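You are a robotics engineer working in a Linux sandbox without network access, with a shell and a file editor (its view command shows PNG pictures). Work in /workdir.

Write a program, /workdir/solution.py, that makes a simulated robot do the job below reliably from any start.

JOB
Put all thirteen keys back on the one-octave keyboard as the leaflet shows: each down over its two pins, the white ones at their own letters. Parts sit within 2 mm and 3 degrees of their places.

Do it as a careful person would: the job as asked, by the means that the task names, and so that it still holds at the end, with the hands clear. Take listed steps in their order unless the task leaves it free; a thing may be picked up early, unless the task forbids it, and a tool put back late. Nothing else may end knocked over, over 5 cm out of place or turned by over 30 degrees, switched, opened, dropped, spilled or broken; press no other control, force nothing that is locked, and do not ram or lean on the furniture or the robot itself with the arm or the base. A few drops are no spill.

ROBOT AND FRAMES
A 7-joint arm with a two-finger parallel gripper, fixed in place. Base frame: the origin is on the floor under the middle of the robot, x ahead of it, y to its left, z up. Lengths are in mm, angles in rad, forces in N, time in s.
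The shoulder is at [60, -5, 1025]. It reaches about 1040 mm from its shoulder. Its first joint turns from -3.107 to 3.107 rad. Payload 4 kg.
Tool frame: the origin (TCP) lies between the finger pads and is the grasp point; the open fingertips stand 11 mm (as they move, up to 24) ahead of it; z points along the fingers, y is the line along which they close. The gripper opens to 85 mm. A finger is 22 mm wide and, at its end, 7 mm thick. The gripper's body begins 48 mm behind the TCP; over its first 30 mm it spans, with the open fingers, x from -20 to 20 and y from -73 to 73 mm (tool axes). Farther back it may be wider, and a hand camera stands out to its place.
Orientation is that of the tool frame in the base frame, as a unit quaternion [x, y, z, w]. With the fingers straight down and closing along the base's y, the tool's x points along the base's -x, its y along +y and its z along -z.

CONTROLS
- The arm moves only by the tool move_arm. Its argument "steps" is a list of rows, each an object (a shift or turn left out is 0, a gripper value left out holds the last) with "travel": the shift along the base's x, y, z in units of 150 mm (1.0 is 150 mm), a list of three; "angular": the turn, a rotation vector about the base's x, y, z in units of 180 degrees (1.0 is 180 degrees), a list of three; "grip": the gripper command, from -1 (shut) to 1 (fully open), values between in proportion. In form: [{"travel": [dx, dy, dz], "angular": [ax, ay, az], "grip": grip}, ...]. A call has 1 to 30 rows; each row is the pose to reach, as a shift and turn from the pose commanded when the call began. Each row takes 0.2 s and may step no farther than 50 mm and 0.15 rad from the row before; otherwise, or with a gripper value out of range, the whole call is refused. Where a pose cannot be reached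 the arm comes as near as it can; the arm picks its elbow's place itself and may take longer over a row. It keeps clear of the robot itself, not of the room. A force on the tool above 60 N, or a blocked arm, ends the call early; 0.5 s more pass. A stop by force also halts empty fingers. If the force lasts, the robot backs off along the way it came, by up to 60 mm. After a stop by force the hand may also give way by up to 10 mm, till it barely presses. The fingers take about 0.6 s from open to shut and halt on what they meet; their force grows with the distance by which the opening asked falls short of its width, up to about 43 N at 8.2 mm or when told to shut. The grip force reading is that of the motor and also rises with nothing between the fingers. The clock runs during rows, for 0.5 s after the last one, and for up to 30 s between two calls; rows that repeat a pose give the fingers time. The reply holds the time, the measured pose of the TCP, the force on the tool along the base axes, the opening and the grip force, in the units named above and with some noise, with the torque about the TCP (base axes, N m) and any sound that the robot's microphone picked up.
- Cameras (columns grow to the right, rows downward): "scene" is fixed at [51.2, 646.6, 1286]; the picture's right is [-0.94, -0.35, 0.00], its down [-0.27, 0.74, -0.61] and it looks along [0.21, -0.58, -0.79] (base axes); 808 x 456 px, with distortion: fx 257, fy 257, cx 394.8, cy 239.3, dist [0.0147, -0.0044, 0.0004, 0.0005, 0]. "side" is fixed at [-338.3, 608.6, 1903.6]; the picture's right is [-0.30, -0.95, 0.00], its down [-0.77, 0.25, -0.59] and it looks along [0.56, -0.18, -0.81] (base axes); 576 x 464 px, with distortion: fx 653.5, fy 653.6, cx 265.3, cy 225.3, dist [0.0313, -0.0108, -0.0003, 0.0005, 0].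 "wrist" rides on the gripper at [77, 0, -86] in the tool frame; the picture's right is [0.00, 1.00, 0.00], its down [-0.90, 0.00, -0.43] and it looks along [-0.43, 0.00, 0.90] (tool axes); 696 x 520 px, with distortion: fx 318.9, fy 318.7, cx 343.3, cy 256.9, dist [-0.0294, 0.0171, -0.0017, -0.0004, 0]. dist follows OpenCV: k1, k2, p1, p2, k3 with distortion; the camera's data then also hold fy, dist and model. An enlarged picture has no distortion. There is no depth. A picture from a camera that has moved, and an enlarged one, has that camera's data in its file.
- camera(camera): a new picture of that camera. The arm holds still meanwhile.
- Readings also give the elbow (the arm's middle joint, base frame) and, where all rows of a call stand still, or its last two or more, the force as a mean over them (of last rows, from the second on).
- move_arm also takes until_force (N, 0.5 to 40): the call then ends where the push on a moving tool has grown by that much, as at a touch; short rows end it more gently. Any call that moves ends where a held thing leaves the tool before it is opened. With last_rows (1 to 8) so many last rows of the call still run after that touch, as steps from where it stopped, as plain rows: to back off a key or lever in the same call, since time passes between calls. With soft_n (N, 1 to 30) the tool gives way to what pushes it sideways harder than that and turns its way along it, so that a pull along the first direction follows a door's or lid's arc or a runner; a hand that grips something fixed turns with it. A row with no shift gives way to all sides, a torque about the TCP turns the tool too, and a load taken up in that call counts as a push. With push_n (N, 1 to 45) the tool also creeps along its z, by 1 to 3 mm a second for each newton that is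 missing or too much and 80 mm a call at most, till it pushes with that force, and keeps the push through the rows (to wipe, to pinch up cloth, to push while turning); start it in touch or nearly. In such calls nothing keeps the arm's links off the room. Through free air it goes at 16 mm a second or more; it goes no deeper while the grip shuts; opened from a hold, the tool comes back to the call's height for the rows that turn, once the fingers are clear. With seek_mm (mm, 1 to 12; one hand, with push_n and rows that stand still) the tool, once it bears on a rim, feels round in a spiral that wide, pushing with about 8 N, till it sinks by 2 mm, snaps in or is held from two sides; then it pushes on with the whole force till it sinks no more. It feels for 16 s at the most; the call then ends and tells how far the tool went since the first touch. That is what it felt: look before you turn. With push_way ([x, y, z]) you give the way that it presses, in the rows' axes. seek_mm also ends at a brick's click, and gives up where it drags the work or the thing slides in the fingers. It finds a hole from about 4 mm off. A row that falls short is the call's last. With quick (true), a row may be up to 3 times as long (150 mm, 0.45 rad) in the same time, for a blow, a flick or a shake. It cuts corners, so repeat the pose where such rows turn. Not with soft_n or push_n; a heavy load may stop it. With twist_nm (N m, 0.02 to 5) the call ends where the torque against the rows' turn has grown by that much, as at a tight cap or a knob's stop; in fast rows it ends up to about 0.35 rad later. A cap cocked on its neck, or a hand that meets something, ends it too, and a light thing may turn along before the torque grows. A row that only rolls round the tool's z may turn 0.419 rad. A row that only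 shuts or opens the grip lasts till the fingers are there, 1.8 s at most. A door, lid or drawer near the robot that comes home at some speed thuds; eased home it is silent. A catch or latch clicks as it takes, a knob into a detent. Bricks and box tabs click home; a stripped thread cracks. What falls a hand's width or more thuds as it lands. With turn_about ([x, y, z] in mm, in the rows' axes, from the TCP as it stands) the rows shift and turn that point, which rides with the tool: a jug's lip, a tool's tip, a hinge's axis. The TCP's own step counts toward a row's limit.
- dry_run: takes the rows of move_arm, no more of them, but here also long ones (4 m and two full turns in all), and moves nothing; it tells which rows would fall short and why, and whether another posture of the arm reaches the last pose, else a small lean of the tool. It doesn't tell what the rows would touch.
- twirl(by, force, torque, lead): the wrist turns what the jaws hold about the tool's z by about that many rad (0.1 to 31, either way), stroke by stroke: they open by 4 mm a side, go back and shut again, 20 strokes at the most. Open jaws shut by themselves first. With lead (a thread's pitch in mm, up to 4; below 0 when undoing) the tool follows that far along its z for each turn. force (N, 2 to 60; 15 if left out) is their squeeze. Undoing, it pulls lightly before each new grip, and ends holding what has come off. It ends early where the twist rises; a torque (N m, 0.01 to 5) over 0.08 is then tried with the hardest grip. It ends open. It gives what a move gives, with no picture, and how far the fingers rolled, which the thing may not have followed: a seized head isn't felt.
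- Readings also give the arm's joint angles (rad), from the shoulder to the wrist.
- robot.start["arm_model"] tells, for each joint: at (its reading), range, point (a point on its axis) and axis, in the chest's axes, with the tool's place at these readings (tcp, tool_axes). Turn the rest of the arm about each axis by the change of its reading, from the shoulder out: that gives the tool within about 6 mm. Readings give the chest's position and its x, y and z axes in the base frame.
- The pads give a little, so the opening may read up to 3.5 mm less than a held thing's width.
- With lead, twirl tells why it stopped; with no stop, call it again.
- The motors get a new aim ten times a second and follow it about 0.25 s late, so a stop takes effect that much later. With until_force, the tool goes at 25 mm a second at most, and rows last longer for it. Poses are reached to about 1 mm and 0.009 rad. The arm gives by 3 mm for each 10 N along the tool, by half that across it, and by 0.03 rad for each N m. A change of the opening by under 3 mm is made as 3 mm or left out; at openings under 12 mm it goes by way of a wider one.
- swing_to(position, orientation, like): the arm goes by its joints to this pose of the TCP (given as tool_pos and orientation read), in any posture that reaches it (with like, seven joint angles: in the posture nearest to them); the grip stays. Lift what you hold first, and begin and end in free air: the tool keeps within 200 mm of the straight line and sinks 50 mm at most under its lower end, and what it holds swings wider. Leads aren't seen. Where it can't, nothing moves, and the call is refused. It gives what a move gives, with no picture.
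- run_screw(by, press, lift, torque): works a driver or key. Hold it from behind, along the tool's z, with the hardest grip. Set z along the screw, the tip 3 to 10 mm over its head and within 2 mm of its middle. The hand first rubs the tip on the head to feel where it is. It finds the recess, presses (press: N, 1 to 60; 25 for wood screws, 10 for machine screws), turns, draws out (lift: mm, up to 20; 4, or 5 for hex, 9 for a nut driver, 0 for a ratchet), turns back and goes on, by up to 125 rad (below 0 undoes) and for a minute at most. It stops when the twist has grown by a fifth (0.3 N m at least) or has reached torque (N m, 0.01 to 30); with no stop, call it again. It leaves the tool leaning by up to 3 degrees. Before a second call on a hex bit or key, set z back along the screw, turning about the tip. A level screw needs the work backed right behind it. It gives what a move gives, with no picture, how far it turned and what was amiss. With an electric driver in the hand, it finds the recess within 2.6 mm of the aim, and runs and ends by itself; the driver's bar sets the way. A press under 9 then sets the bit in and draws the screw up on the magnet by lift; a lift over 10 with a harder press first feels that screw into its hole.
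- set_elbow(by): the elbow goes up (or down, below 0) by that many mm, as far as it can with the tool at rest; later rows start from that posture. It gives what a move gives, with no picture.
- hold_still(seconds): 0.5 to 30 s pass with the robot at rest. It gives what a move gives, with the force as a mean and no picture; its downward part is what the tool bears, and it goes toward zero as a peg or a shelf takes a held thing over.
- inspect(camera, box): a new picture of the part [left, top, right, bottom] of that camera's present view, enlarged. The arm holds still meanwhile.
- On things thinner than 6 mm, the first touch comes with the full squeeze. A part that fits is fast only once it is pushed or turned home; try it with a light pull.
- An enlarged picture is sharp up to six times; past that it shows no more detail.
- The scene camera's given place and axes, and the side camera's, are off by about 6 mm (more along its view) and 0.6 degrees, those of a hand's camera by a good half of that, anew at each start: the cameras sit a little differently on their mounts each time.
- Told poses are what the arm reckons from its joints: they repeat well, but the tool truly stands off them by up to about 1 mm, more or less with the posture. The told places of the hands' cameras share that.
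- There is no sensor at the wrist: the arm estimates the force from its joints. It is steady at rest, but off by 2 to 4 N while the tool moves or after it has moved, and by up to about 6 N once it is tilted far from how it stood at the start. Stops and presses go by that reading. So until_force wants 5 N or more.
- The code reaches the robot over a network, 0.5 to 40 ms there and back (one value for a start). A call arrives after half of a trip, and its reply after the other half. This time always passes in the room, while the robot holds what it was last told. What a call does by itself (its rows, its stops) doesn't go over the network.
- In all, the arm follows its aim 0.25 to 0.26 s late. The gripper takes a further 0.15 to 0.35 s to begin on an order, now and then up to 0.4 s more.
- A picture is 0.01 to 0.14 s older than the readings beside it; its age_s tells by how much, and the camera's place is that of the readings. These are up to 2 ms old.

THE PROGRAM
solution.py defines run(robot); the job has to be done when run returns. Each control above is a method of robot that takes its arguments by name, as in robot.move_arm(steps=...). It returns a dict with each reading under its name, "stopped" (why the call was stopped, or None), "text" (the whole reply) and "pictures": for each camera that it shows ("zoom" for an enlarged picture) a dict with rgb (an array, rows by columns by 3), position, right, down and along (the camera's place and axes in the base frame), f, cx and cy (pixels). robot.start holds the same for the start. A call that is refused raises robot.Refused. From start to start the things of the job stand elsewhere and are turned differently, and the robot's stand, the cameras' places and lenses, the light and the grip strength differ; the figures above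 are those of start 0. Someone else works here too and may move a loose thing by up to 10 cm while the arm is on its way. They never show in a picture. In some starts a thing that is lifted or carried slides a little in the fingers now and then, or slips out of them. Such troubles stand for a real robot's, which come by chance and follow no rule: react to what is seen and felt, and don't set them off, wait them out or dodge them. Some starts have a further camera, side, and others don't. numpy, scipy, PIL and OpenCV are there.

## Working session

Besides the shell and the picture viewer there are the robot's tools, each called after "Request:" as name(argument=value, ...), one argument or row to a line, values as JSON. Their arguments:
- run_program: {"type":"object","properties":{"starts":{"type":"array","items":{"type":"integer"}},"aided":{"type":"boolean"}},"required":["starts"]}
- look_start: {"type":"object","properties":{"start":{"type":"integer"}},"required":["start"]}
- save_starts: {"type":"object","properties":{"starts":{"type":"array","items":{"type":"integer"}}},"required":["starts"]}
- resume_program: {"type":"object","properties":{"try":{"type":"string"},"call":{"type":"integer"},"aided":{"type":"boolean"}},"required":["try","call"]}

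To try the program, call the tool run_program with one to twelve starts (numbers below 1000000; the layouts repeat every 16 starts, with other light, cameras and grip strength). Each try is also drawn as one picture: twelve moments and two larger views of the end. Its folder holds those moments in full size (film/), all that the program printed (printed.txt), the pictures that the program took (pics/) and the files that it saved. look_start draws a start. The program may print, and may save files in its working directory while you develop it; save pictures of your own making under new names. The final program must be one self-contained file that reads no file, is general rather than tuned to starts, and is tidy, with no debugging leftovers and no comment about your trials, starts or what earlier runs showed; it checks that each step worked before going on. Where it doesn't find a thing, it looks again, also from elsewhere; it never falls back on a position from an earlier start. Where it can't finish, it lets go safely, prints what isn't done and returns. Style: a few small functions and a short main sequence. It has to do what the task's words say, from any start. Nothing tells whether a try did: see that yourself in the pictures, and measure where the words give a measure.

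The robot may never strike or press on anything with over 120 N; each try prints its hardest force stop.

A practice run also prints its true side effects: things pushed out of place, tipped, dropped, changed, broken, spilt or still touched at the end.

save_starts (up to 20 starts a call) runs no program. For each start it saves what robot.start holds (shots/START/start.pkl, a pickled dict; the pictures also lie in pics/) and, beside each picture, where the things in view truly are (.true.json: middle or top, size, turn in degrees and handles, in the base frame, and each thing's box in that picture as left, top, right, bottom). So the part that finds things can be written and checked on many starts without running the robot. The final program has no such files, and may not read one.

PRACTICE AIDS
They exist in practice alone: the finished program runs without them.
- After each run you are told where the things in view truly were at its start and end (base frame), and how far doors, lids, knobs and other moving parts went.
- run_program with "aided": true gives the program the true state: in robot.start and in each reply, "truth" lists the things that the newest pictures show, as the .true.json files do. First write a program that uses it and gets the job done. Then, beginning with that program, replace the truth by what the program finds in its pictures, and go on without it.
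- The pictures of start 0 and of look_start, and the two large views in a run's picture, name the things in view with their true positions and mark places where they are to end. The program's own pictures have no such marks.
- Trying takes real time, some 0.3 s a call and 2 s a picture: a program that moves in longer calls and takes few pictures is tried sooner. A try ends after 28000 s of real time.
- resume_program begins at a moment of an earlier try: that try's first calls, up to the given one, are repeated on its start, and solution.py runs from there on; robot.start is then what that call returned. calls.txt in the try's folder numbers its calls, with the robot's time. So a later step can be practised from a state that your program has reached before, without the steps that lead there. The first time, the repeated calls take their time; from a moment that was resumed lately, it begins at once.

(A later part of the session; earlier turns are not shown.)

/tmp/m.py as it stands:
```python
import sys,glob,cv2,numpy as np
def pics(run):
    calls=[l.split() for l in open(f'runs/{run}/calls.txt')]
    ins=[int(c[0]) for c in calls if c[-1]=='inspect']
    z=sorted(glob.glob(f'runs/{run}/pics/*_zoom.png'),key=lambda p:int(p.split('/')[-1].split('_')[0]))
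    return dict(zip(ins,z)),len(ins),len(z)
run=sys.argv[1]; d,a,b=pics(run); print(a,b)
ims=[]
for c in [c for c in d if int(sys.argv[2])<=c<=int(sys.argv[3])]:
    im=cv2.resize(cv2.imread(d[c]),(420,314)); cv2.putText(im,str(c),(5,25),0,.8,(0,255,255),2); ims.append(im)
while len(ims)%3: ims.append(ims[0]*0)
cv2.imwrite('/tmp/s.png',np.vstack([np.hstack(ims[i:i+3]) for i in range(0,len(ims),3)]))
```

View /tmp/s.png

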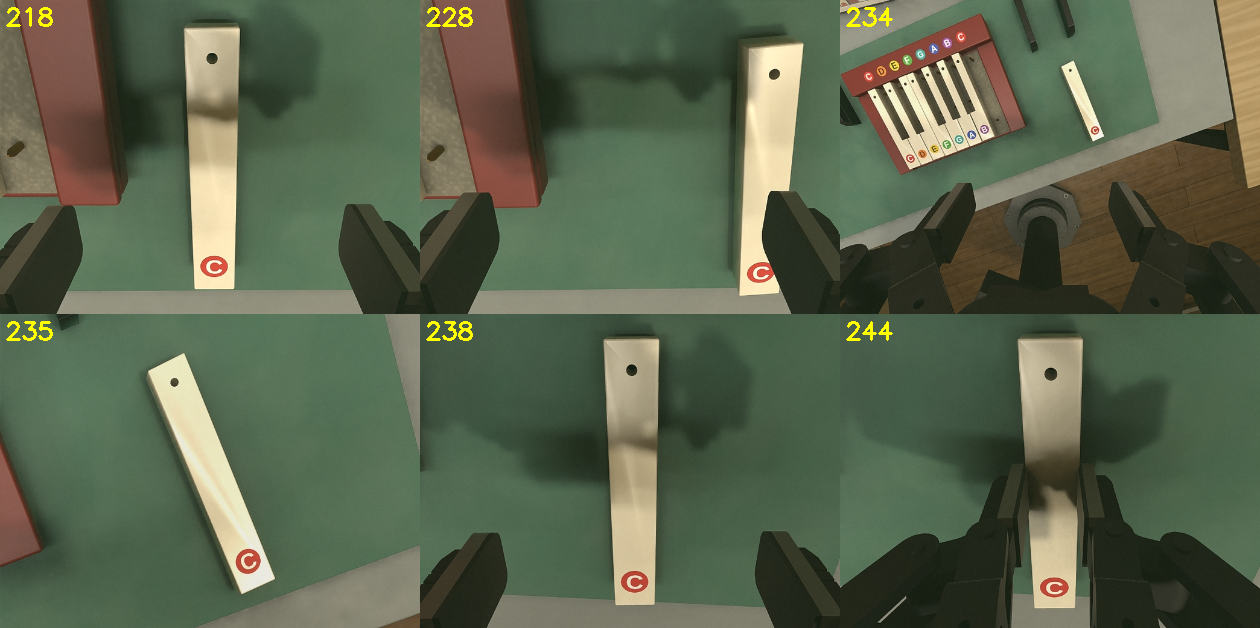

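Request:
run_program(
  starts=[20008,20025,20042,20059,20076,20093,20110,20127,20128,20145,20162,20179],
  aided=false,
)

```text
start 20008: the program ran to its end; ended at 529 s after 450 calls; force stops 0; side effects: none; picture: runs/039_start20008/film.png
truly, at the start (base frame, mm): keyboard chassis middle [458.0, 341.0, 764.0], turned -45.0 degrees; white key middle [556.0, 126.0, 755.0], turned -45.0 degrees; white key middle [243.0, 438.0, 755.0], turned -45.0 degrees; white key middle [630.0, 52.0, 755.0], turned -45.0 degrees; white key middle [139.0, 540.0, 754.0], turned -159.0 degrees; white key middle [280.0, 401.0, 755.0], turned -45.0 degrees; white key middle [593.0, 89.0, 755.0], turned -45.0 degrees; white key middle [207.0, 475.0, 755.0], turned -45.0 degrees; white key middle [519.0, 162.0, 755.0], turned -45.0 degrees; black key middle [259.0, 622.0, 761.0], turned 30.0 degrees; black key middle [342.0, 550.0, 761.0], turned -45.0 degrees; black key middle [385.0, 507.0, 761.0], turned -45.0 degrees; black key middle [603.0, 269.0, 761.0], turned -36.0 degrees; black key middle [666.0, 208.0, 761.0], turned 79.0 degrees; work mat middle [446.0, 328.0, 743.0], turned -45.0 degrees
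truly, at the end (base frame, mm): keyboard chassis middle [458.0, 341.0, 764.0], turned -45.0 degrees; white key middle [388.0, 386.0, 775.0], turned -45.0 degrees; white key middle [404.0, 370.0, 775.0], turned -45.0 degrees; white key middle [421.0, 353.0, 775.0], turned -45.0 degrees; white key middle [437.0, 336.0, 775.0], turned -45.0 degrees; white key middle [454.0, 320.0, 775.0], turned -45.0 degrees; white key middle [470.0, 303.0, 775.0], turned -45.0 degrees; white key middle [488.0, 287.0, 775.0], turned -45.0 degrees; white key middle [504.0, 270.0, 775.0], turned -45.0 degrees; black key middle [500.0, 311.0, 781.0], turned -45.0 degrees; black key middle [462.0, 349.0, 781.0], turned -45.0 degrees; black key middle [433.0, 378.0, 781.0], turned -45.0 degrees; black key middle [412.0, 397.0, 781.0], turned -45.0 degrees; black key middle [481.0, 330.0, 781.0], turned -45.0 degrees; work mat middle [446.0, 328.0, 743.0], turned -45.0 degrees; leaflet middle [656.0, 553.0, 873.0], turned -52.0 degrees
D: the fingers met something on the way down
D: it is no longer where it was seen
F: it has to be gripped anew
All thirteen keys are in their seats.

start 20025: the program ran to its end; ended at 1856 s after 1255 calls; force stops 0; side effects: none; picture: runs/039_start20025/film.png
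truly, at the start (base frame, mm): keyboard chassis middle [482.0, 414.0, 764.0], turned -142.0 degrees; white key middle [593.0, 238.0, 755.0], turned -45.0 degrees; white key middle [280.0, 550.0, 755.0], turned -45.0 degrees; white key middle [666.0, 164.0, 755.0], turned -45.0 degrees; white key middle [206.0, 624.0, 755.0], turned -45.0 degrees; white key middle [317.0, 513.0, 755.0], turned -45.0 degrees; white key middle [629.0, 201.0, 755.0], turned -45.0 degrees; white key middle [243.0, 587.0, 755.0], turned -45.0 degrees; white key middle [556.0, 274.0, 755.0], turned -45.0 degrees; black key middle [289.0, 739.0, 761.0], turned -86.0 degrees; black key middle [379.0, 662.0, 761.0], turned -45.0 degrees; black key middle [421.0, 619.0, 761.0], turned -45.0 degrees; black key middle [672.0, 368.0, 761.0], turned -45.0 degrees; black key middle [718.0, 322.0, 761.0], turned -45.0 degrees; work mat middle [482.0, 440.0, 743.0], turned -45.0 degrees
truly, at the end (base frame, mm): keyboard chassis middle [482.0, 414.0, 764.0], turned -142.0 degrees; white key middle [536.0, 478.0, 775.0], turned -142.0 degrees; white key middle [517.0, 464.0, 775.0], turned -142.0 degrees; white key middle [498.0, 450.0, 775.0], turned -142.0 degrees; white key middle [480.0, 435.0, 775.0], turned -142.0 degrees; white key middle [461.0, 421.0, 775.0], turned -142.0 degrees; white key middle [443.0, 406.0, 775.0], turned -142.0 degrees; white key middle [424.0, 392.0, 775.0], turned -142.0 degrees; white key middle [405.0, 377.0, 775.0], turned -142.0 degrees; black key middle [288.0, 850.0, 746.0], turned 41.0 degrees; black key middle [468.0, 393.0, 781.0], turned -142.0 degrees; black key middle [522.0, 435.0, 781.0], turned -142.0 degrees; black key middle [544.0, 452.0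, 781.0], turned -142.0 degrees; black key middle [489.0, 410.0, 781.0], turned -142.0 degrees; work mat middle [482.0, 440.0, 743.0], turned -45.0 degrees; leaflet middle [681.0, 700.0, 873.0], turned -52.0 degrees
A#: it slipped out of the fingers
A#: it is no longer where it was seen
A#: no key for it is to be seen
A#: it cannot be taken from above
A#: it is no longer where it was seen
A#: no key for it is to be seen
Not done: A#

start 20042: the program ran to its end; ended at 492 s after 420 calls; force stops 0; side effects: none; picture: runs/039_start20042/film.png
truly, at the start (base frame, mm): keyboard chassis middle [530.0, 417.0, 764.0], turned -45.0 degrees; white key middle [628.0, 202.0, 755.0], turned -45.0 degrees; white key middle [315.0, 515.0, 755.0], turned -45.0 degrees; white key middle [739.0, 107.0, 755.0], turned -162.0 degrees; white key middle [242.0, 588.0, 755.0], turned -45.0 degrees; white key middle [352.0, 478.0, 755.0], turned -45.0 degrees; white key middle [665.0, 165.0, 755.0], turned -45.0 degrees; white key middle [279.0, 552.0, 755.0], turned -45.0 degrees; white key middle [591.0, 239.0, 755.0], turned -45.0 degrees; black key middle [372.0, 669.0, 761.0], turned -45.0 degrees; black key middle [414.0, 626.0, 761.0], turned -45.0 degrees; black key middle [457.0, 584.0, 761.0], turned -45.0 degrees; black key middle [708.0, 333.0, 761.0], turned -45.0 degrees; black key middle [754.0, 287.0, 761.0], turned -45.0 degrees
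truly, at the end (base frame, mm): keyboard chassis middle [530.0, 417.0, 764.0], turned -45.0 degrees; white key middle [459.0, 463.0, 775.0], turned -45.0 degrees; white key middle [476.0, 446.0, 775.0], turned -45.0 degrees; white key middle [492.0, 429.0, 775.0], turned -45.0 degrees; white key middle [509.0, 413.0, 775.0], turned -45.0 degrees; white key middle [526.0, 396.0, 775.0], turned -45.0 degrees; white key middle [542.0, 380.0, 775.0], turned -45.0 degrees; white key middle [559.0, 363.0, 775.0], turned -45.0 degrees; white key middle [576.0, 347.0, 775.0], turned -45.0 degrees; black key middle [571.0, 388.0, 781.0], turned -45.0 degrees; black key middle [534.0, 425.0, 781.0], turned -45.0 degrees; black key middle [484.0, 474.0, 781.0], turned -45.0 degrees; black key middle [505.0, 455.0, 781.0], turned -45.0 degrees; black key middle [553.0, 406.0, 781.0], turned -45.0 degrees; work mat middle [518.0, 404.0, 743.0], turned -45.0 degrees; leaflet middle [726.0, 636.0, 873.0], turned -47.0 degrees
C: it is no longer where it was seen
All thirteen keys are in their seats.

start 20059: the program ran to its end; ended at 482 s after 418 calls; force stops 0; side effects: none; picture: runs/039_start20059/film.png
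truly, at the start (base frame, mm): keyboard chassis middle [390.0, 350.0, 764.0], turned 20.0 degrees; white key middle [522.0, 167.0, 755.0], turned -45.0 degrees; white key middle [209.0, 479.0, 755.0], turned -45.0 degrees; white key middle [595.0, 20.0, 754.0], turned -128.0 degrees; white key middle [136.0, 553.0, 755.0], turned -45.0 degrees; white key middle [246.0, 443.0, 755.0], turned -45.0 degrees; white key middle [559.0, 130.0, 755.0], turned -45.0 degrees; white key middle [173.0, 516.0, 755.0], turned -45.0 degrees; white key middle [485.0, 204.0, 755.0], turned -45.0 degrees; black key middle [234.0, 647.0, 761.0], turned -21.0 degrees; black key middle [308.0, 591.0, 761.0], turned -45.0 degrees; black key middle [351.0, 549.0, 761.0], turned -45.0 degrees; black key middle [602.0, 298.0, 761.0], turned -45.0 degrees; black key middle [648.0, 252.0, 761.0], turned -45.0 degrees; work mat middle [412.0, 369.0, 743.0], turned -45.0 degrees; leaflet middle [603.0, 604.0, 873.0], turned -37.0 degrees
truly, at the end (base frame, mm): keyboard chassis middle [390.0, 350.0, 764.0], turned 20.0 degrees; white key middle [319.0, 304.0, 775.0], turned 21.0 degrees; white key middle [341.0, 312.0, 775.0], turned 20.0 degrees; white key middle [364.0, 320.0, 775.0], turned 20.0 degrees; white key middle [385.0, 328.0, 775.0], turned 20.0 degrees; white key middle [407.0, 337.0, 775.0], turned 20.0 degrees; white key middle [429.0, 345.0, 775.0], turned 20.0 degrees; white key middle [452.0, 354.0, 775.0], turned 21.0 degrees; white key middle [473.0, 362.0, 775.0], turned 20.0 degrees; black key middle [435.0, 375.0, 781.0], turned 20.0 degrees; black key middle [409.0, 366.0, 781.0], turned 20.0 degrees; black key middle [384.0, 356.0, 781.0], turned 20.0 degrees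; black key middle [319.0, 332.0, 781.0], turned 21.0 degrees; black key middle [345.0, 341.0, 781.0], turned 20.0 degrees; work mat middle [412.0, 369.0, 743.0], turned -45.0 degrees; leaflet middle [603.0, 604.0, 873.0], turned -37.0 degrees
All thirteen keys are in their seats.

start 20076: the program ran to its end; ended at 460 s after 403 calls; force stops 0; side effects: none; picture: runs/039_start20076/film.png
truly, at the start (base frame, mm): keyboard chassis middle [519.0, 416.0, 764.0], turned -45.0 degrees; white key middle [617.0, 201.0, 755.0], turned -45.0 degrees; white key middle [304.0, 512.0, 755.0], turned -45.0 degrees; white key middle [691.0, 128.0, 755.0], turned -45.0 degrees; white key middle [202.0, 600.0, 755.0], turned 133.0 degrees; white key middle [341.0, 476.0, 755.0], turned -45.0 degrees; white key middle [654.0, 164.0, 755.0], turned -45.0 degrees; white key middle [267.0, 549.0, 755.0], turned -45.0 degrees; white key middle [580.0, 238.0, 755.0], turned -45.0 degrees; black key middle [360.0, 667.0, 761.0], turned -45.0 degrees; black key middle [402.0, 624.0, 761.0], turned -45.0 degrees; black key middle [445.0, 582.0, 761.0], turned -45.0 degrees; black key middle [697.0, 332.0, 761.0], turned -45.0 degrees; black key middle [743.0, 286.0, 761.0], turned -45.0 degrees; work mat middle [506.0, 403.0, 743.0], turned -45.0 degrees
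truly, at the end (base frame, mm): keyboard chassis middle [519.0, 416.0, 764.0], turned -45.0 degrees; white key middle [448.0, 461.0, 775.0], turned -45.0 degrees; white key middle [465.0, 445.0, 775.0], turned -45.0 degrees; white key middle [482.0, 428.0, 775.0], turned -45.0 degrees; white key middle [498.0, 411.0, 775.0], turned -45.0 degrees; white key middle [514.0, 394.0, 775.0], turned -45.0 degrees; white key middle [531.0, 378.0, 775.0], turned -45.0 degrees; white key middle [548.0, 361.0, 775.0], turned -45.0 degrees; white key middle [565.0, 345.0, 775.0], turned -45.0 degrees; black key middle [560.0, 386.0, 781.0], turned -45.0 degrees; black key middle [522.0, 423.0, 781.0], turned -45.0 degrees; black key middle [473.0, 473.0, 781.0], turned -45.0 degrees; black key middle [493.0, 453.0, 781.0], turned -45.0 degrees; black key middle [541.0, 405.0, 781.0], turned -45.0 degrees; work mat middle [506.0, 403.0, 743.0], turned -45.0 degrees; leaflet middle [695.0, 642.0, 873.0], turned -40.0 degrees
All thirteen keys are in their seats.

start 20093: the program ran to its end; ended at 470 s after 407 calls; force stops 0; side effects: none; picture: runs/039_start20093/film.png
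truly, at the start (base frame, mm): keyboard chassis middle [378.0, 346.0, 764.0], turned -45.0 degrees; white key middle [477.0, 131.0, 755.0], turned -45.0 degrees; white key middle [163.0, 443.0, 755.0], turned -45.0 degrees; white key middle [564.0, 4.0, 754.0], turned -138.0 degrees; white key middle [89.0, 516.0, 755.0], turned -45.0 degrees; white key middle [200.0, 406.0, 755.0], turned -45.0 degrees; white key middle [514.0, 95.0, 755.0], turned -45.0 degrees; white key middle [126.0, 479.0, 755.0], turned -45.0 degrees; white key middle [440.0, 168.0, 755.0], turned -45.0 degrees; black key middle [219.0, 597.0, 761.0], turned -45.0 degrees; black key middle [262.0, 555.0, 761.0], turned -45.0 degrees; black key middle [304.0, 513.0, 761.0], turned -45.0 degrees; black key middle [556.0, 262.0, 761.0], turned -45.0 degrees; black key middle [602.0, 217.0, 761.0], turned -45.0 degrees; work mat middle [366.0, 333.0, 743.0], turned -45.0 degrees
truly, at the end (base frame, mm): keyboard chassis middle [378.0, 346.0, 764.0], turned -45.0 degrees; white key middle [307.0, 391.0, 775.0], turned -45.0 degrees; white key middle [324.0, 375.0, 775.0], turned -45.0 degrees; white key middle [341.0, 358.0, 775.0], turned -45.0 degrees; white key middle [357.0, 342.0, 775.0], turned -45.0 degrees; white key middle [374.0, 325.0, 775.0], turned -45.0 degrees; white key middle [391.0, 309.0, 775.0], turned -45.0 degrees; white key middle [407.0, 291.0, 775.0], turned -45.0 degrees; white key middle [424.0, 275.0, 775.0], turned -45.0 degrees; black key middle [419.0, 316.0, 781.0], turned -45.0 degrees; black key middle [381.0, 354.0, 781.0], turned -45.0 degrees; black key middle [332.0, 403.0, 781.0], turned -45.0 degrees; black key middle [352.0, 383.0, 781.0], turned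 -45.0 degrees; black key middle [401.0, 335.0, 781.0], turned -45.0 degrees; work mat middle [366.0, 333.0, 743.0], turned -45.0 degrees; leaflet middle [614.0, 505.0, 873.0], turned -44.0 degrees
All thirteen keys are in their seats.

start 20110: the program ran to its end; ended at 516 s after 430 calls; force stops 0; side effects: none; picture: runs/039_start20110/film.png
truly, at the start (base frame, mm): keyboard chassis middle [358.0, 365.0, 764.0], turned 44.0 degrees; white key middle [522.0, 167.0, 755.0], turned -45.0 degrees; white key middle [209.0, 479.0, 755.0], turned -45.0 degrees; white key middle [633.0, 59.0, 754.0], turned -112.0 degrees; white key middle [103.0, 535.0, 755.0], turned 149.0 degrees; white key middle [246.0, 443.0, 755.0], turned -45.0 degrees; white key middle [559.0, 130.0, 755.0], turned -45.0 degrees; white key middle [173.0, 516.0, 755.0], turned -45.0 degrees; white key middle [485.0, 204.0, 755.0], turned -45.0 degrees; black key middle [227.0, 664.0, 761.0], turned 57.0 degrees; black key middle [308.0, 591.0, 761.0], turned -45.0 degrees; black key middle [351.0, 549.0, 761.0], turned -45.0 degrees; black key middle [562.0, 309.0, 761.0], turned -112.0 degrees; black key middle [648.0, 252.0, 761.0], turned -45.0 degrees; work mat middle [412.0, 369.0, 743.0], turned -45.0 degrees
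truly, at the end (base frame, mm): keyboard chassis middle [358.0, 365.0, 764.0], turned 44.0 degrees; white key middle [311.0, 294.0, 775.0], turned 45.0 degrees; white key middle [328.0, 311.0, 775.0], turned 44.0 degrees; white key middle [346.0, 327.0, 775.0], turned 44.0 degrees; white key middle [362.0, 344.0, 775.0], turned 45.0 degrees; white key middle [378.0, 360.0, 775.0], turned 45.0 degrees; white key middle [395.0, 377.0, 775.0], turned 44.0 degrees; white key middle [413.0, 393.0, 775.0], turned 44.0 degrees; white key middle [429.0, 410.0, 775.0], turned 45.0 degrees; black key middle [388.0, 406.0, 781.0], turned 44.0 degrees; black key middle [350.0, 368.0, 781.0], turned 45.0 degrees; black key middle [300.0, 320.0, 781.0], turned 45.0 degrees; black key middle [320.0, 339.0, 781.0], turned 44.0 degrees; black key middle [369.0, 387.0, 781.0], turned 45.0 degrees; work mat middle [412.0, 369.0, 743.0], turned -45.0 degrees; leaflet middle [631.0, 559.0, 873.0], turned -50.0 degrees
All thirteen keys are in their seats.

start 20127: the program ran to its end; ended at 463 s after 402 calls; force stops 0; side effects: none; picture: runs/039_start20127/film.png
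truly, at the start (base frame, mm): keyboard chassis middle [530.0, 346.0, 764.0], turned -45.0 degrees; white key middle [628.0, 132.0, 755.0], turned -45.0 degrees; white key middle [315.0, 444.0, 755.0], turned -45.0 degrees; white key middle [713.0, 27.0, 756.0], turned -9.0 degrees; white key middle [151.0, 562.0, 749.0], turned -19.0 degrees; white key middle [352.0, 407.0, 755.0], turned -45.0 degrees; white key middle [665.0, 95.0, 755.0], turned -45.0 degrees; white key middle [279.0, 481.0, 755.0], turned -45.0 degrees; white key middle [591.0, 168.0, 755.0], turned -45.0 degrees; black key middle [372.0, 598.0, 761.0], turned -45.0 degrees; black key middle [414.0, 556.0, 761.0], turned -45.0 degrees; black key middle [457.0, 513.0, 761.0], turned -45.0 degrees; black key middle [708.0, 262.0, 761.0], turned -45.0 degrees; black key middle [754.0, 216.0, 761.0], turned -45.0 degrees
truly, at the end (base frame, mm): keyboard chassis middle [530.0, 347.0, 764.0], turned -45.0 degrees; white key middle [459.0, 392.0, 775.0], turned -45.0 degrees; white key middle [476.0, 376.0, 775.0], turned -45.0 degrees; white key middle [493.0, 359.0, 775.0], turned -45.0 degrees; white key middle [509.0, 343.0, 775.0], turned -45.0 degrees; white key middle [525.0, 325.0, 775.0], turned -45.0 degrees; white key middle [542.0, 309.0, 775.0], turned -45.0 degrees; white key middle [559.0, 293.0, 775.0], turned -45.0 degrees; white key middle [576.0, 276.0, 775.0], turned -45.0 degrees; black key middle [572.0, 317.0, 781.0], turned -45.0 degrees; black key middle [534.0, 355.0, 781.0], turned -45.0 degrees; black key middle [485.0, 404.0, 781.0], turned -45.0 degrees; black key middle [504.0, 384.0, 781.0], turned -45.0 degrees; black key middle [553.0, 336.0, 781.0], turned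 -45.0 degrees; work mat middle [518.0, 334.0, 743.0], turned -45.0 degrees; leaflet middle [719.0, 542.0, 873.0], turned -48.0 degrees
All thirteen keys are in their seats.

start 20128: the program ran to its end; ended at 474 s after 400 calls; force stops 0; side effects: none; picture: runs/039_start20128/film.png
truly, at the start (base frame, mm): keyboard chassis middle [530.0, 417.0, 764.0], turned -45.0 degrees; white key middle [628.0, 202.0, 755.0], turned -45.0 degrees; white key middle [315.0, 515.0, 755.0], turned -45.0 degrees; white key middle [710.0, 88.0, 755.0], turned -31.0 degrees; white key middle [197.0, 666.0, 752.0], turned 48.0 degrees; white key middle [352.0, 478.0, 755.0], turned -45.0 degrees; white key middle [665.0, 165.0, 755.0], turned -45.0 degrees; white key middle [279.0, 552.0, 755.0], turned -45.0 degrees; white key middle [591.0, 239.0, 755.0], turned -45.0 degrees; black key middle [372.0, 669.0, 761.0], turned -45.0 degrees; black key middle [414.0, 626.0, 761.0], turned -45.0 degrees; black key middle [457.0, 584.0, 761.0], turned -45.0 degrees; black key middle [708.0, 333.0, 761.0], turned -45.0 degrees; black key middle [754.0, 287.0, 761.0], turned -45.0 degrees
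truly, at the end (base frame, mm): keyboard chassis middle [530.0, 417.0, 764.0], turned -45.0 degrees; white key middle [460.0, 463.0, 775.0], turned -45.0 degrees; white key middle [476.0, 447.0, 775.0], turned -45.0 degrees; white key middle [493.0, 430.0, 775.0], turned -45.0 degrees; white key middle [509.0, 413.0, 775.0], turned -45.0 degrees; white key middle [526.0, 397.0, 775.0], turned -45.0 degrees; white key middle [542.0, 380.0, 775.0], turned -45.0 degrees; white key middle [559.0, 363.0, 775.0], turned -45.0 degrees; white key middle [576.0, 346.0, 775.0], turned -45.0 degrees; black key middle [571.0, 388.0, 781.0], turned -45.0 degrees; black key middle [534.0, 425.0, 781.0], turned -45.0 degrees; black key middle [484.0, 474.0, 781.0], turned -45.0 degrees; black key middle [504.0, 455.0, 781.0], turned -45.0 degrees; black key middle [553.0, 406.0, 781.0], turned -45.0 degrees; work mat middle [518.0, 404.0, 743.0], turned -45.0 degrees; leaflet middle [700.0, 648.0, 873.0], turned -54.0 degrees
All thirteen keys are in their seats.

start 20145: the program ran to its end; ended at 515 s after 434 calls; force stops 0; side effects: none; picture: runs/039_start20145/film.png
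truly, at the start (base frame, mm): keyboard chassis middle [475.0, 470.0, 764.0], turned 56.0 degrees; white key middle [557.0, 273.0, 755.0], turned -45.0 degrees; white key middle [245.0, 585.0, 755.0], turned -45.0 degrees; white key middle [631.0, 199.0, 755.0], turned -45.0 degrees; white key middle [171.0, 659.0, 755.0], turned -45.0 degrees; white key middle [281.0, 549.0, 755.0], turned -45.0 degrees; white key middle [594.0, 236.0, 755.0], turned -45.0 degrees; white key middle [208.0, 622.0, 755.0], turned -45.0 degrees; white key middle [520.0, 310.0, 755.0], turned -45.0 degrees; black key middle [301.0, 740.0, 761.0], turned -45.0 degrees; black key middle [344.0, 697.0, 761.0], turned -45.0 degrees; black key middle [386.0, 655.0, 761.0], turned -45.0 degrees; black key middle [637.0, 404.0, 761.0], turned -45.0 degrees; black key middle [683.0, 358.0, 761.0], turned -45.0 degrees; work mat middle [447.0, 475.0, 743.0], turned -45.0 degrees
truly, at the end (base frame, mm): keyboard chassis middle [475.0, 470.0, 764.0], turned 56.0 degrees; white key middle [444.0, 392.0, 775.0], turned 56.0 degrees; white key middle [457.0, 411.0, 775.0], turned 56.0 degrees; white key middle [470.0, 431.0, 775.0], turned 56.0 degrees; white key middle [483.0, 451.0, 775.0], turned 56.0 degrees; white key middle [497.0, 469.0, 775.0], turned 56.0 degrees; white key middle [510.0, 489.0, 775.0], turned 56.0 degrees; white key middle [523.0, 509.0, 775.0], turned 56.0 degrees; white key middle [536.0, 529.0, 775.0], turned 56.0 degrees; black key middle [497.0, 516.0, 781.0], turned 56.0 degrees; black key middle [481.0, 495.0, 781.0], turned 55.0 degrees; black key middle [443.0, 438.0, 781.0], turned 56.0 degrees; black key middle [428.0, 415.0, 781.0], turned 56.0 degrees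; black key middle [466.0, 472.0, 781.0], turned 56.0 degrees; work mat middle [447.0, 475.0, 743.0], turned -45.0 degrees; leaflet middle [628.0, 713.0, 873.0], turned -46.0 degrees
G#: it slipped out of the fingers
All thirteen keys are in their seats.

start 20162: the program ran to its end; ended at 500 s after 436 calls; force stops 0; side effects: none; picture: runs/039_start20162/film.png
truly, at the start (base frame, mm): keyboard chassis middle [495.0, 453.0, 764.0], turned -45.0 degrees; white key middle [593.0, 238.0, 755.0], turned -45.0 degrees; white key middle [280.0, 550.0, 755.0], turned -45.0 degrees; white key middle [666.0, 164.0, 755.0], turned -45.0 degrees; white key middle [181.0, 718.0, 752.0], turned 23.0 degrees; white key middle [317.0, 513.0, 755.0], turned -45.0 degrees; white key middle [629.0, 201.0, 755.0], turned -45.0 degrees; white key middle [243.0, 587.0, 755.0], turned -45.0 degrees; white key middle [556.0, 274.0, 755.0], turned -45.0 degrees; black key middle [337.0, 704.0, 761.0], turned -45.0 degrees; black key middle [379.0, 662.0, 761.0], turned -45.0 degrees; black key middle [421.0, 619.0, 761.0], turned -45.0 degrees; black key middle [672.0, 368.0, 761.0], turned -45.0 degrees; black key middle [718.0, 322.0, 761.0], turned -45.0 degrees
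truly, at the end (base frame, mm): keyboard chassis middle [495.0, 453.0, 764.0], turned -45.0 degrees; white key middle [424.0, 498.0, 775.0], turned -45.0 degrees; white key middle [441.0, 482.0, 775.0], turned -45.0 degrees; white key middle [457.0, 465.0, 775.0], turned -45.0 degrees; white key middle [473.0, 448.0, 775.0], turned -45.0 degrees; white key middle [490.0, 432.0, 775.0], turned -45.0 degrees; white key middle [507.0, 415.0, 775.0], turned -45.0 degrees; white key middle [524.0, 398.0, 775.0], turned -45.0 degrees; white key middle [541.0, 382.0, 775.0], turned -45.0 degrees; black key middle [536.0, 423.0, 781.0], turned -45.0 degrees; black key middle [499.0, 461.0, 781.0], turned -45.0 degrees; black key middle [449.0, 510.0, 781.0], turned -45.0 degrees; black key middle [469.0, 489.0, 781.0], turned -45.0 degrees; black key middle [518.0, 442.0, 781.0], turned -45.0 degrees; work mat middle [482.0, 440.0, 743.0], turned -45.0 degrees; leaflet middle [656.0, 669.0, 873.0], turned -49.0 degrees
E: it slipped out of the fingers
high C: it slipped out of the fingers
All thirteen keys are in their seats.

start 20179: the program ran to its end; ended at 475 s after 419 calls; force stops 0; side effects: none; picture: runs/039_start20179/film.png
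truly, at the start (base frame, mm): keyboard chassis middle [404.0, 386.0, 764.0], turned -46.0 degrees; white key middle [499.0, 170.0, 755.0], turned -46.0 degrees; white key middle [190.0, 486.0, 755.0], turned -46.0 degrees; white key middle [572.0, 95.0, 755.0], turned -46.0 degrees; white key middle [118.0, 708.0, 749.0], turned 107.0 degrees; white key middle [227.0, 448.0, 755.0], turned -46.0 degrees; white key middle [536.0, 132.0, 755.0], turned -46.0 degrees; white key middle [154.0, 523.0, 755.0], turned -46.0 degrees; white key middle [463.0, 207.0, 755.0], turned -46.0 degrees; black key middle [249.0, 639.0, 761.0], turned -46.0 degrees; black key middle [291.0, 596.0, 761.0], turned -46.0 degrees; black key middle [332.0, 553.0, 761.0], turned -46.0 degrees; black key middle [581.0, 299.0, 761.0], turned -46.0 degrees; black key middle [626.0, 253.0, 761.0], turned -46.0 degrees
truly, at the end (base frame, mm): keyboard chassis middle [404.0, 386.0, 764.0], turned -46.0 degrees; white key middle [334.0, 432.0, 775.0], turned -46.0 degrees; white key middle [350.0, 416.0, 775.0], turned -46.0 degrees; white key middle [367.0, 398.0, 775.0], turned -46.0 degrees; white key middle [383.0, 382.0, 775.0], turned -46.0 degrees; white key middle [399.0, 365.0, 775.0], turned -46.0 degrees; white key middle [416.0, 348.0, 775.0], turned -46.0 degrees; white key middle [433.0, 331.0, 775.0], turned -46.0 degrees; white key middle [449.0, 314.0, 775.0], turned -46.0 degrees; black key middle [445.0, 355.0, 781.0], turned -45.0 degrees; black key middle [407.0, 394.0, 781.0], turned -46.0 degrees; black key middle [359.0, 443.0, 781.0], turned -46.0 degrees; black key middle [379.0, 423.0, 781.0], turned -46.0 degrees; black key middle [426.0, 374.0, 781.0], turned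 -46.0 degrees; work mat middle [391.0, 373.0, 743.0], turned -46.0 degrees; leaflet middle [616.0, 607.0, 873.0], turned -48.0 degrees
All thirteen keys are in their seats.
```

View /workdir/runs/038_start12051/film.png

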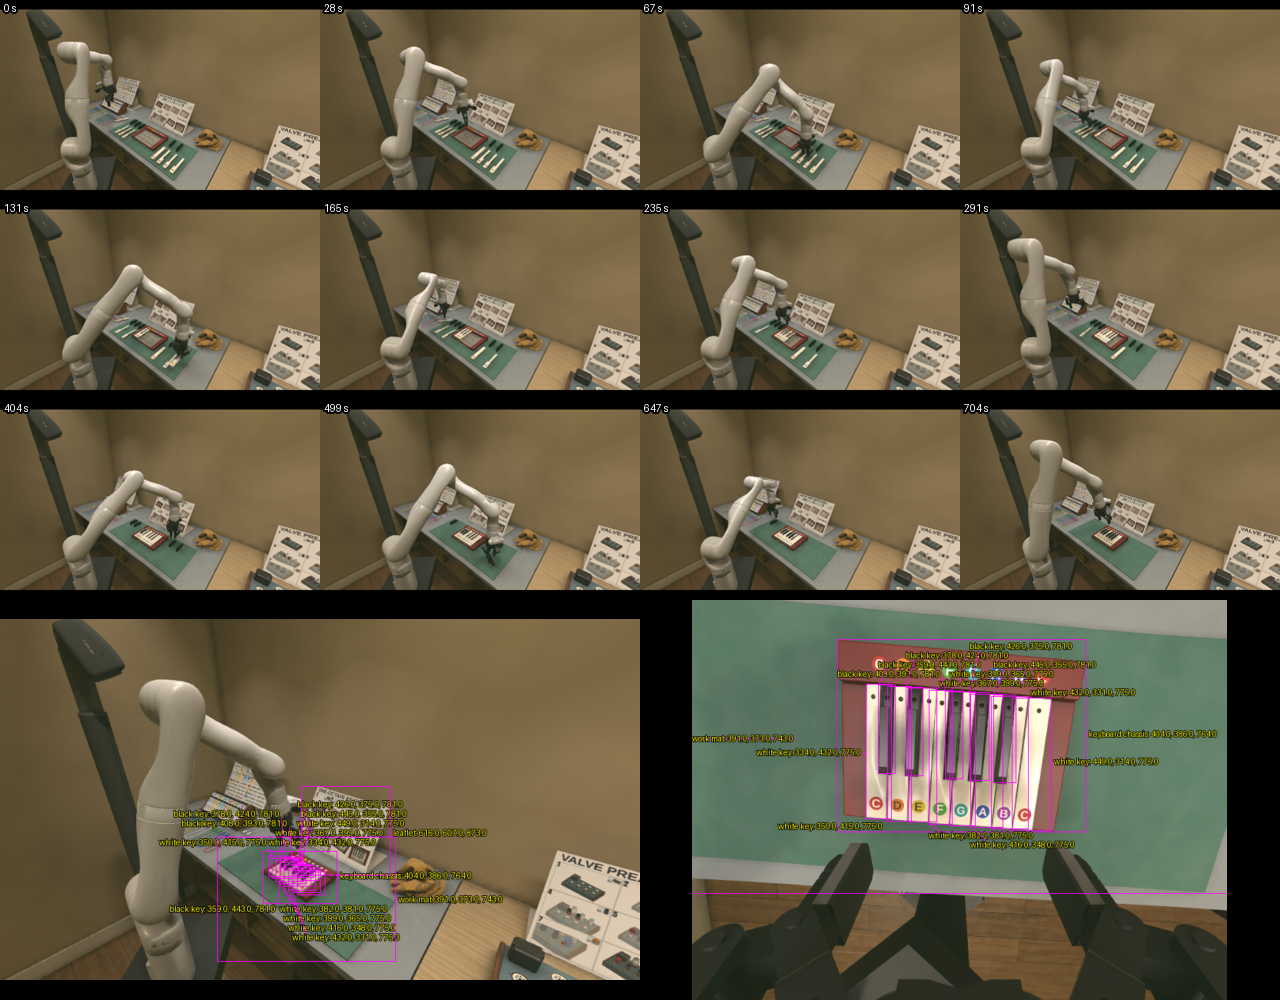

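```bash
cd /workdir; cp solution.py old/v7/solution_final_27of28.py; cp src/*.py old/v7/; python3 /tmp/m.py 039_start20025 335 392; sed -n 335,392p runs/039_start20025/calls.txt | awk '{printf "%s:%s:%s ",$1,$2,substr($4,1,4)}'
```

```text
505 505
335:440.7:move 336:441.8:hold 337:441.8:insp 338:442.9:move 339:443.9:move 340:444.8:move 341:445.8:hold 342:445.9:insp 343:448.0:move 344:449.1:move 345:451.9:move 346:453.4:move 347:454.4:hold 348:454.5:insp 349:455.9:move 350:457.4:move 351:459.1:move 352:461.3:move 353:463.8:move 354:464.9:hold 355:464.9:insp 356:465.9:insp 357:466.0:insp 358:466.1:insp 359:466.2:insp 360:466.2:insp 361:468.8:move 362:469.9:hold 363:469.9:insp 364:471.7:move 365:472.7:hold 366:472.8:insp 367:480.6:move 368:481.7:hold 369:481.7:insp 370:484.2:move 371:485.3:hold 372:485.3:insp 373:493.8:move 374:494.9:move 375:496.0:hold 376:496.0:insp 377:497.2:move 378:499.0:move 379:500.1:move 380:503.2:move 381:504.3:hold 382:504.3:insp 383:505.4:insp 384:505.5:insp 385:505.6:insp 386:505.7:insp 387:505.8:insp 388:505.8:insp 389:509.0:move 390:510.1:hold 391:510.1:insp 392:511.9:move 
```

View /tmp/s.png

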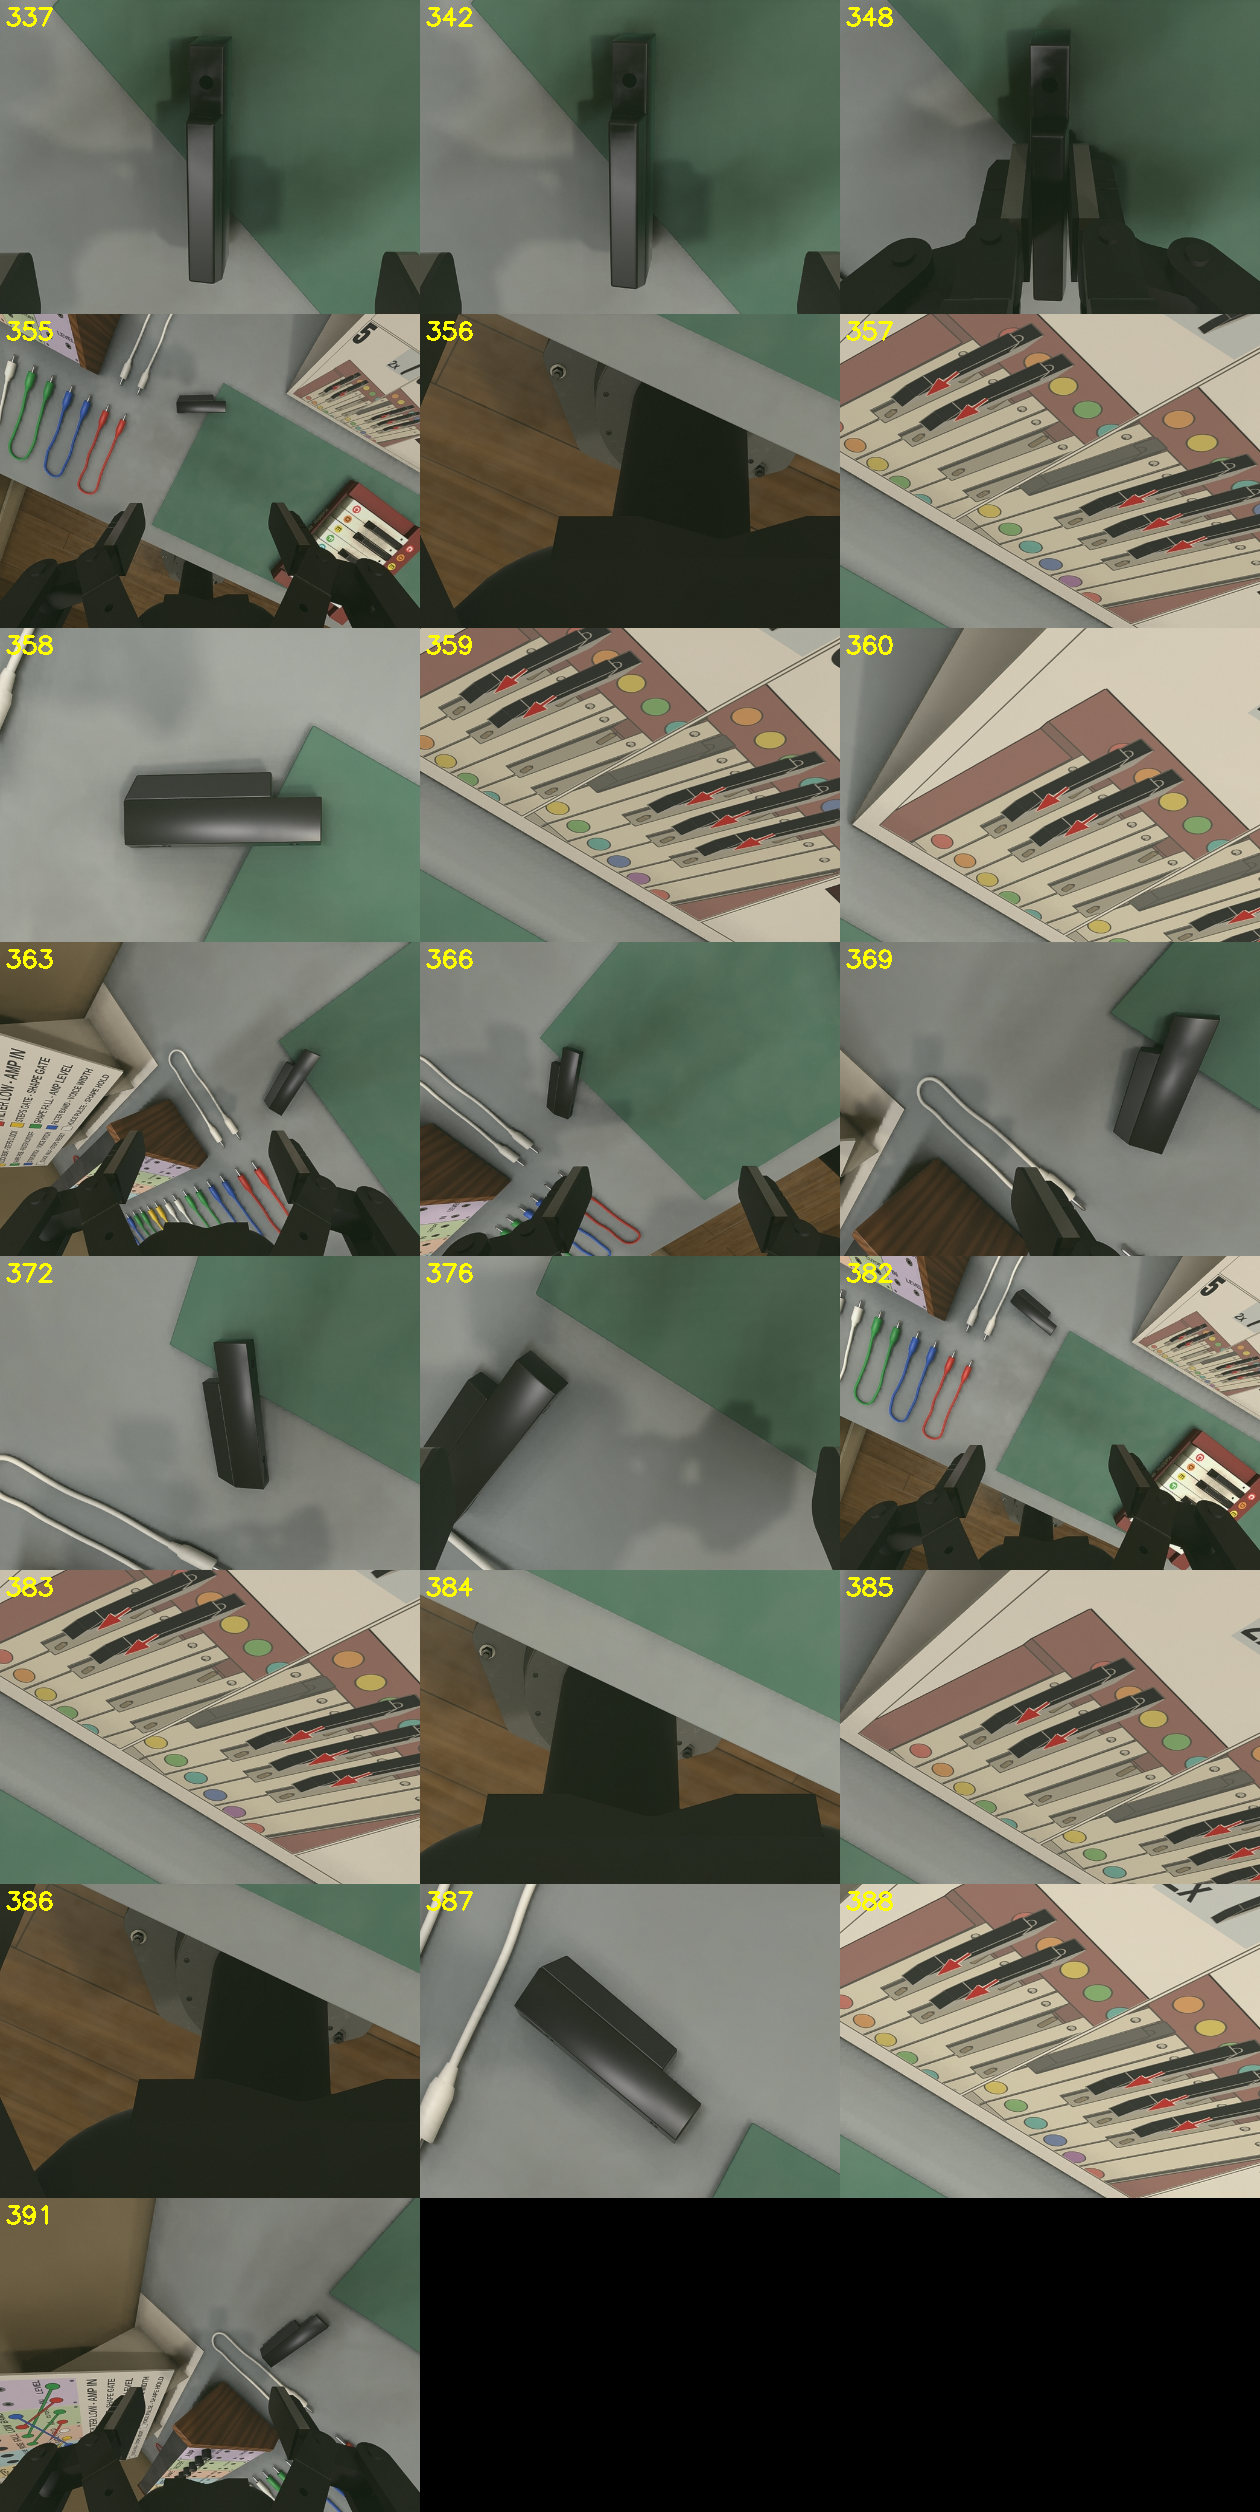

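```bash
cd /workdir; ls dev | tr '\n' ' '; cat dev/rec.py | head -70; wc -l dev/trace.py; cat runs/039_start20025/pics/469_zoom.json 2>/dev/null | head -c 600; ls runs/039_start20025/pics | sed -n 1,12p
```

```text
base.py black.pkl blocks.py cal.py cal005.pkl cal005b.pkl crowd.py ed.py geo0.py geo1.py geo2.py geo3.py h2.pkl joints.py kb122.pkl kbcases.pkl kbcases.py lib.py mkresume.py odd.py onkb.py onkb2.py onkb3.py rec.py resume_blacks.py rounds.pkl rum.py sheet.py short.py show.py t.py t1.py t2.py t3.py t_black.py t_black2.py t_cal.py t_cal2.py t_ch.py t_far.py t_fk.py t_fk2.py t_flat.py t_ins.py t_j.py t_k0.py t_k1.py t_k2.py t_k3.py t_k4.py t_k5.py t_key.py t_plan.py t_reach.py t_rel.py t_rep.py t_spot.py t_tw.py t_wander.py thru.py tip.py trace.py tw.pkl txt.py z_gather.py z_main1.py z_test.py 

# ---- development recorder
import pickle as _pickle
np.set_printoptions(precision=2,suppress=True,linewidth=200)
class _Rec:
    def __init__(s,r):
        s._r=r; s.start=r.start; s.Refused=r.Refused; s.n=0; s.truth=None; s.f=open('rec.pkl','wb'); s._put('start',{},r.start)
    def _put(s,name,kw,out):
        o=dict(out); o['pictures']={c:dict(p,rgb=cv2.imencode('.png',np.ascontiguousarray(p['rgb']))[1]) for c,p in out.get('pictures',{}).items()}
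        _pickle.dump((name,kw,o),s.f); s.f.flush()
    def note(s,**kw): s._put('note',kw,{})
    def __getattr__(s,name):
        def call(**kw):
            out=getattr(s._r,name)(**kw); s.n+=1; s.truth=out.get('truth'); s._put(name,kw,out)
            extra=[l for l in out['text'].split('\n') if l.split(':')[0] not in ('clock','tool_pos','orientation','ft_force','moment','gripper_width','finger_force','joint angles','elbow',"joints allow a turn about the tool's z of",'chest position','chest axes')]
            extra=[l for l in extra if 'mean' not in l]
            if name!='inspect' and (extra or out['stopped']): say('   #',name,extra or out['stopped'])
            return out
        return call
def say(*a):
    with open('log.txt','a') as f: print(f'[{REC.n}]',*a,file=f)
_run=run
def run(robot):
    global REC
    REC=_Rec(robot); _run(REC)
68 dev/trace.py
000_scene.json
000_scene.png
000_side.json
000_side.png
000_wrist.json
000_wrist.png
007_zoom.json
007_zoom.png
011_zoom.json
011_zoom.png
015_zoom.json
015_zoom.png
```

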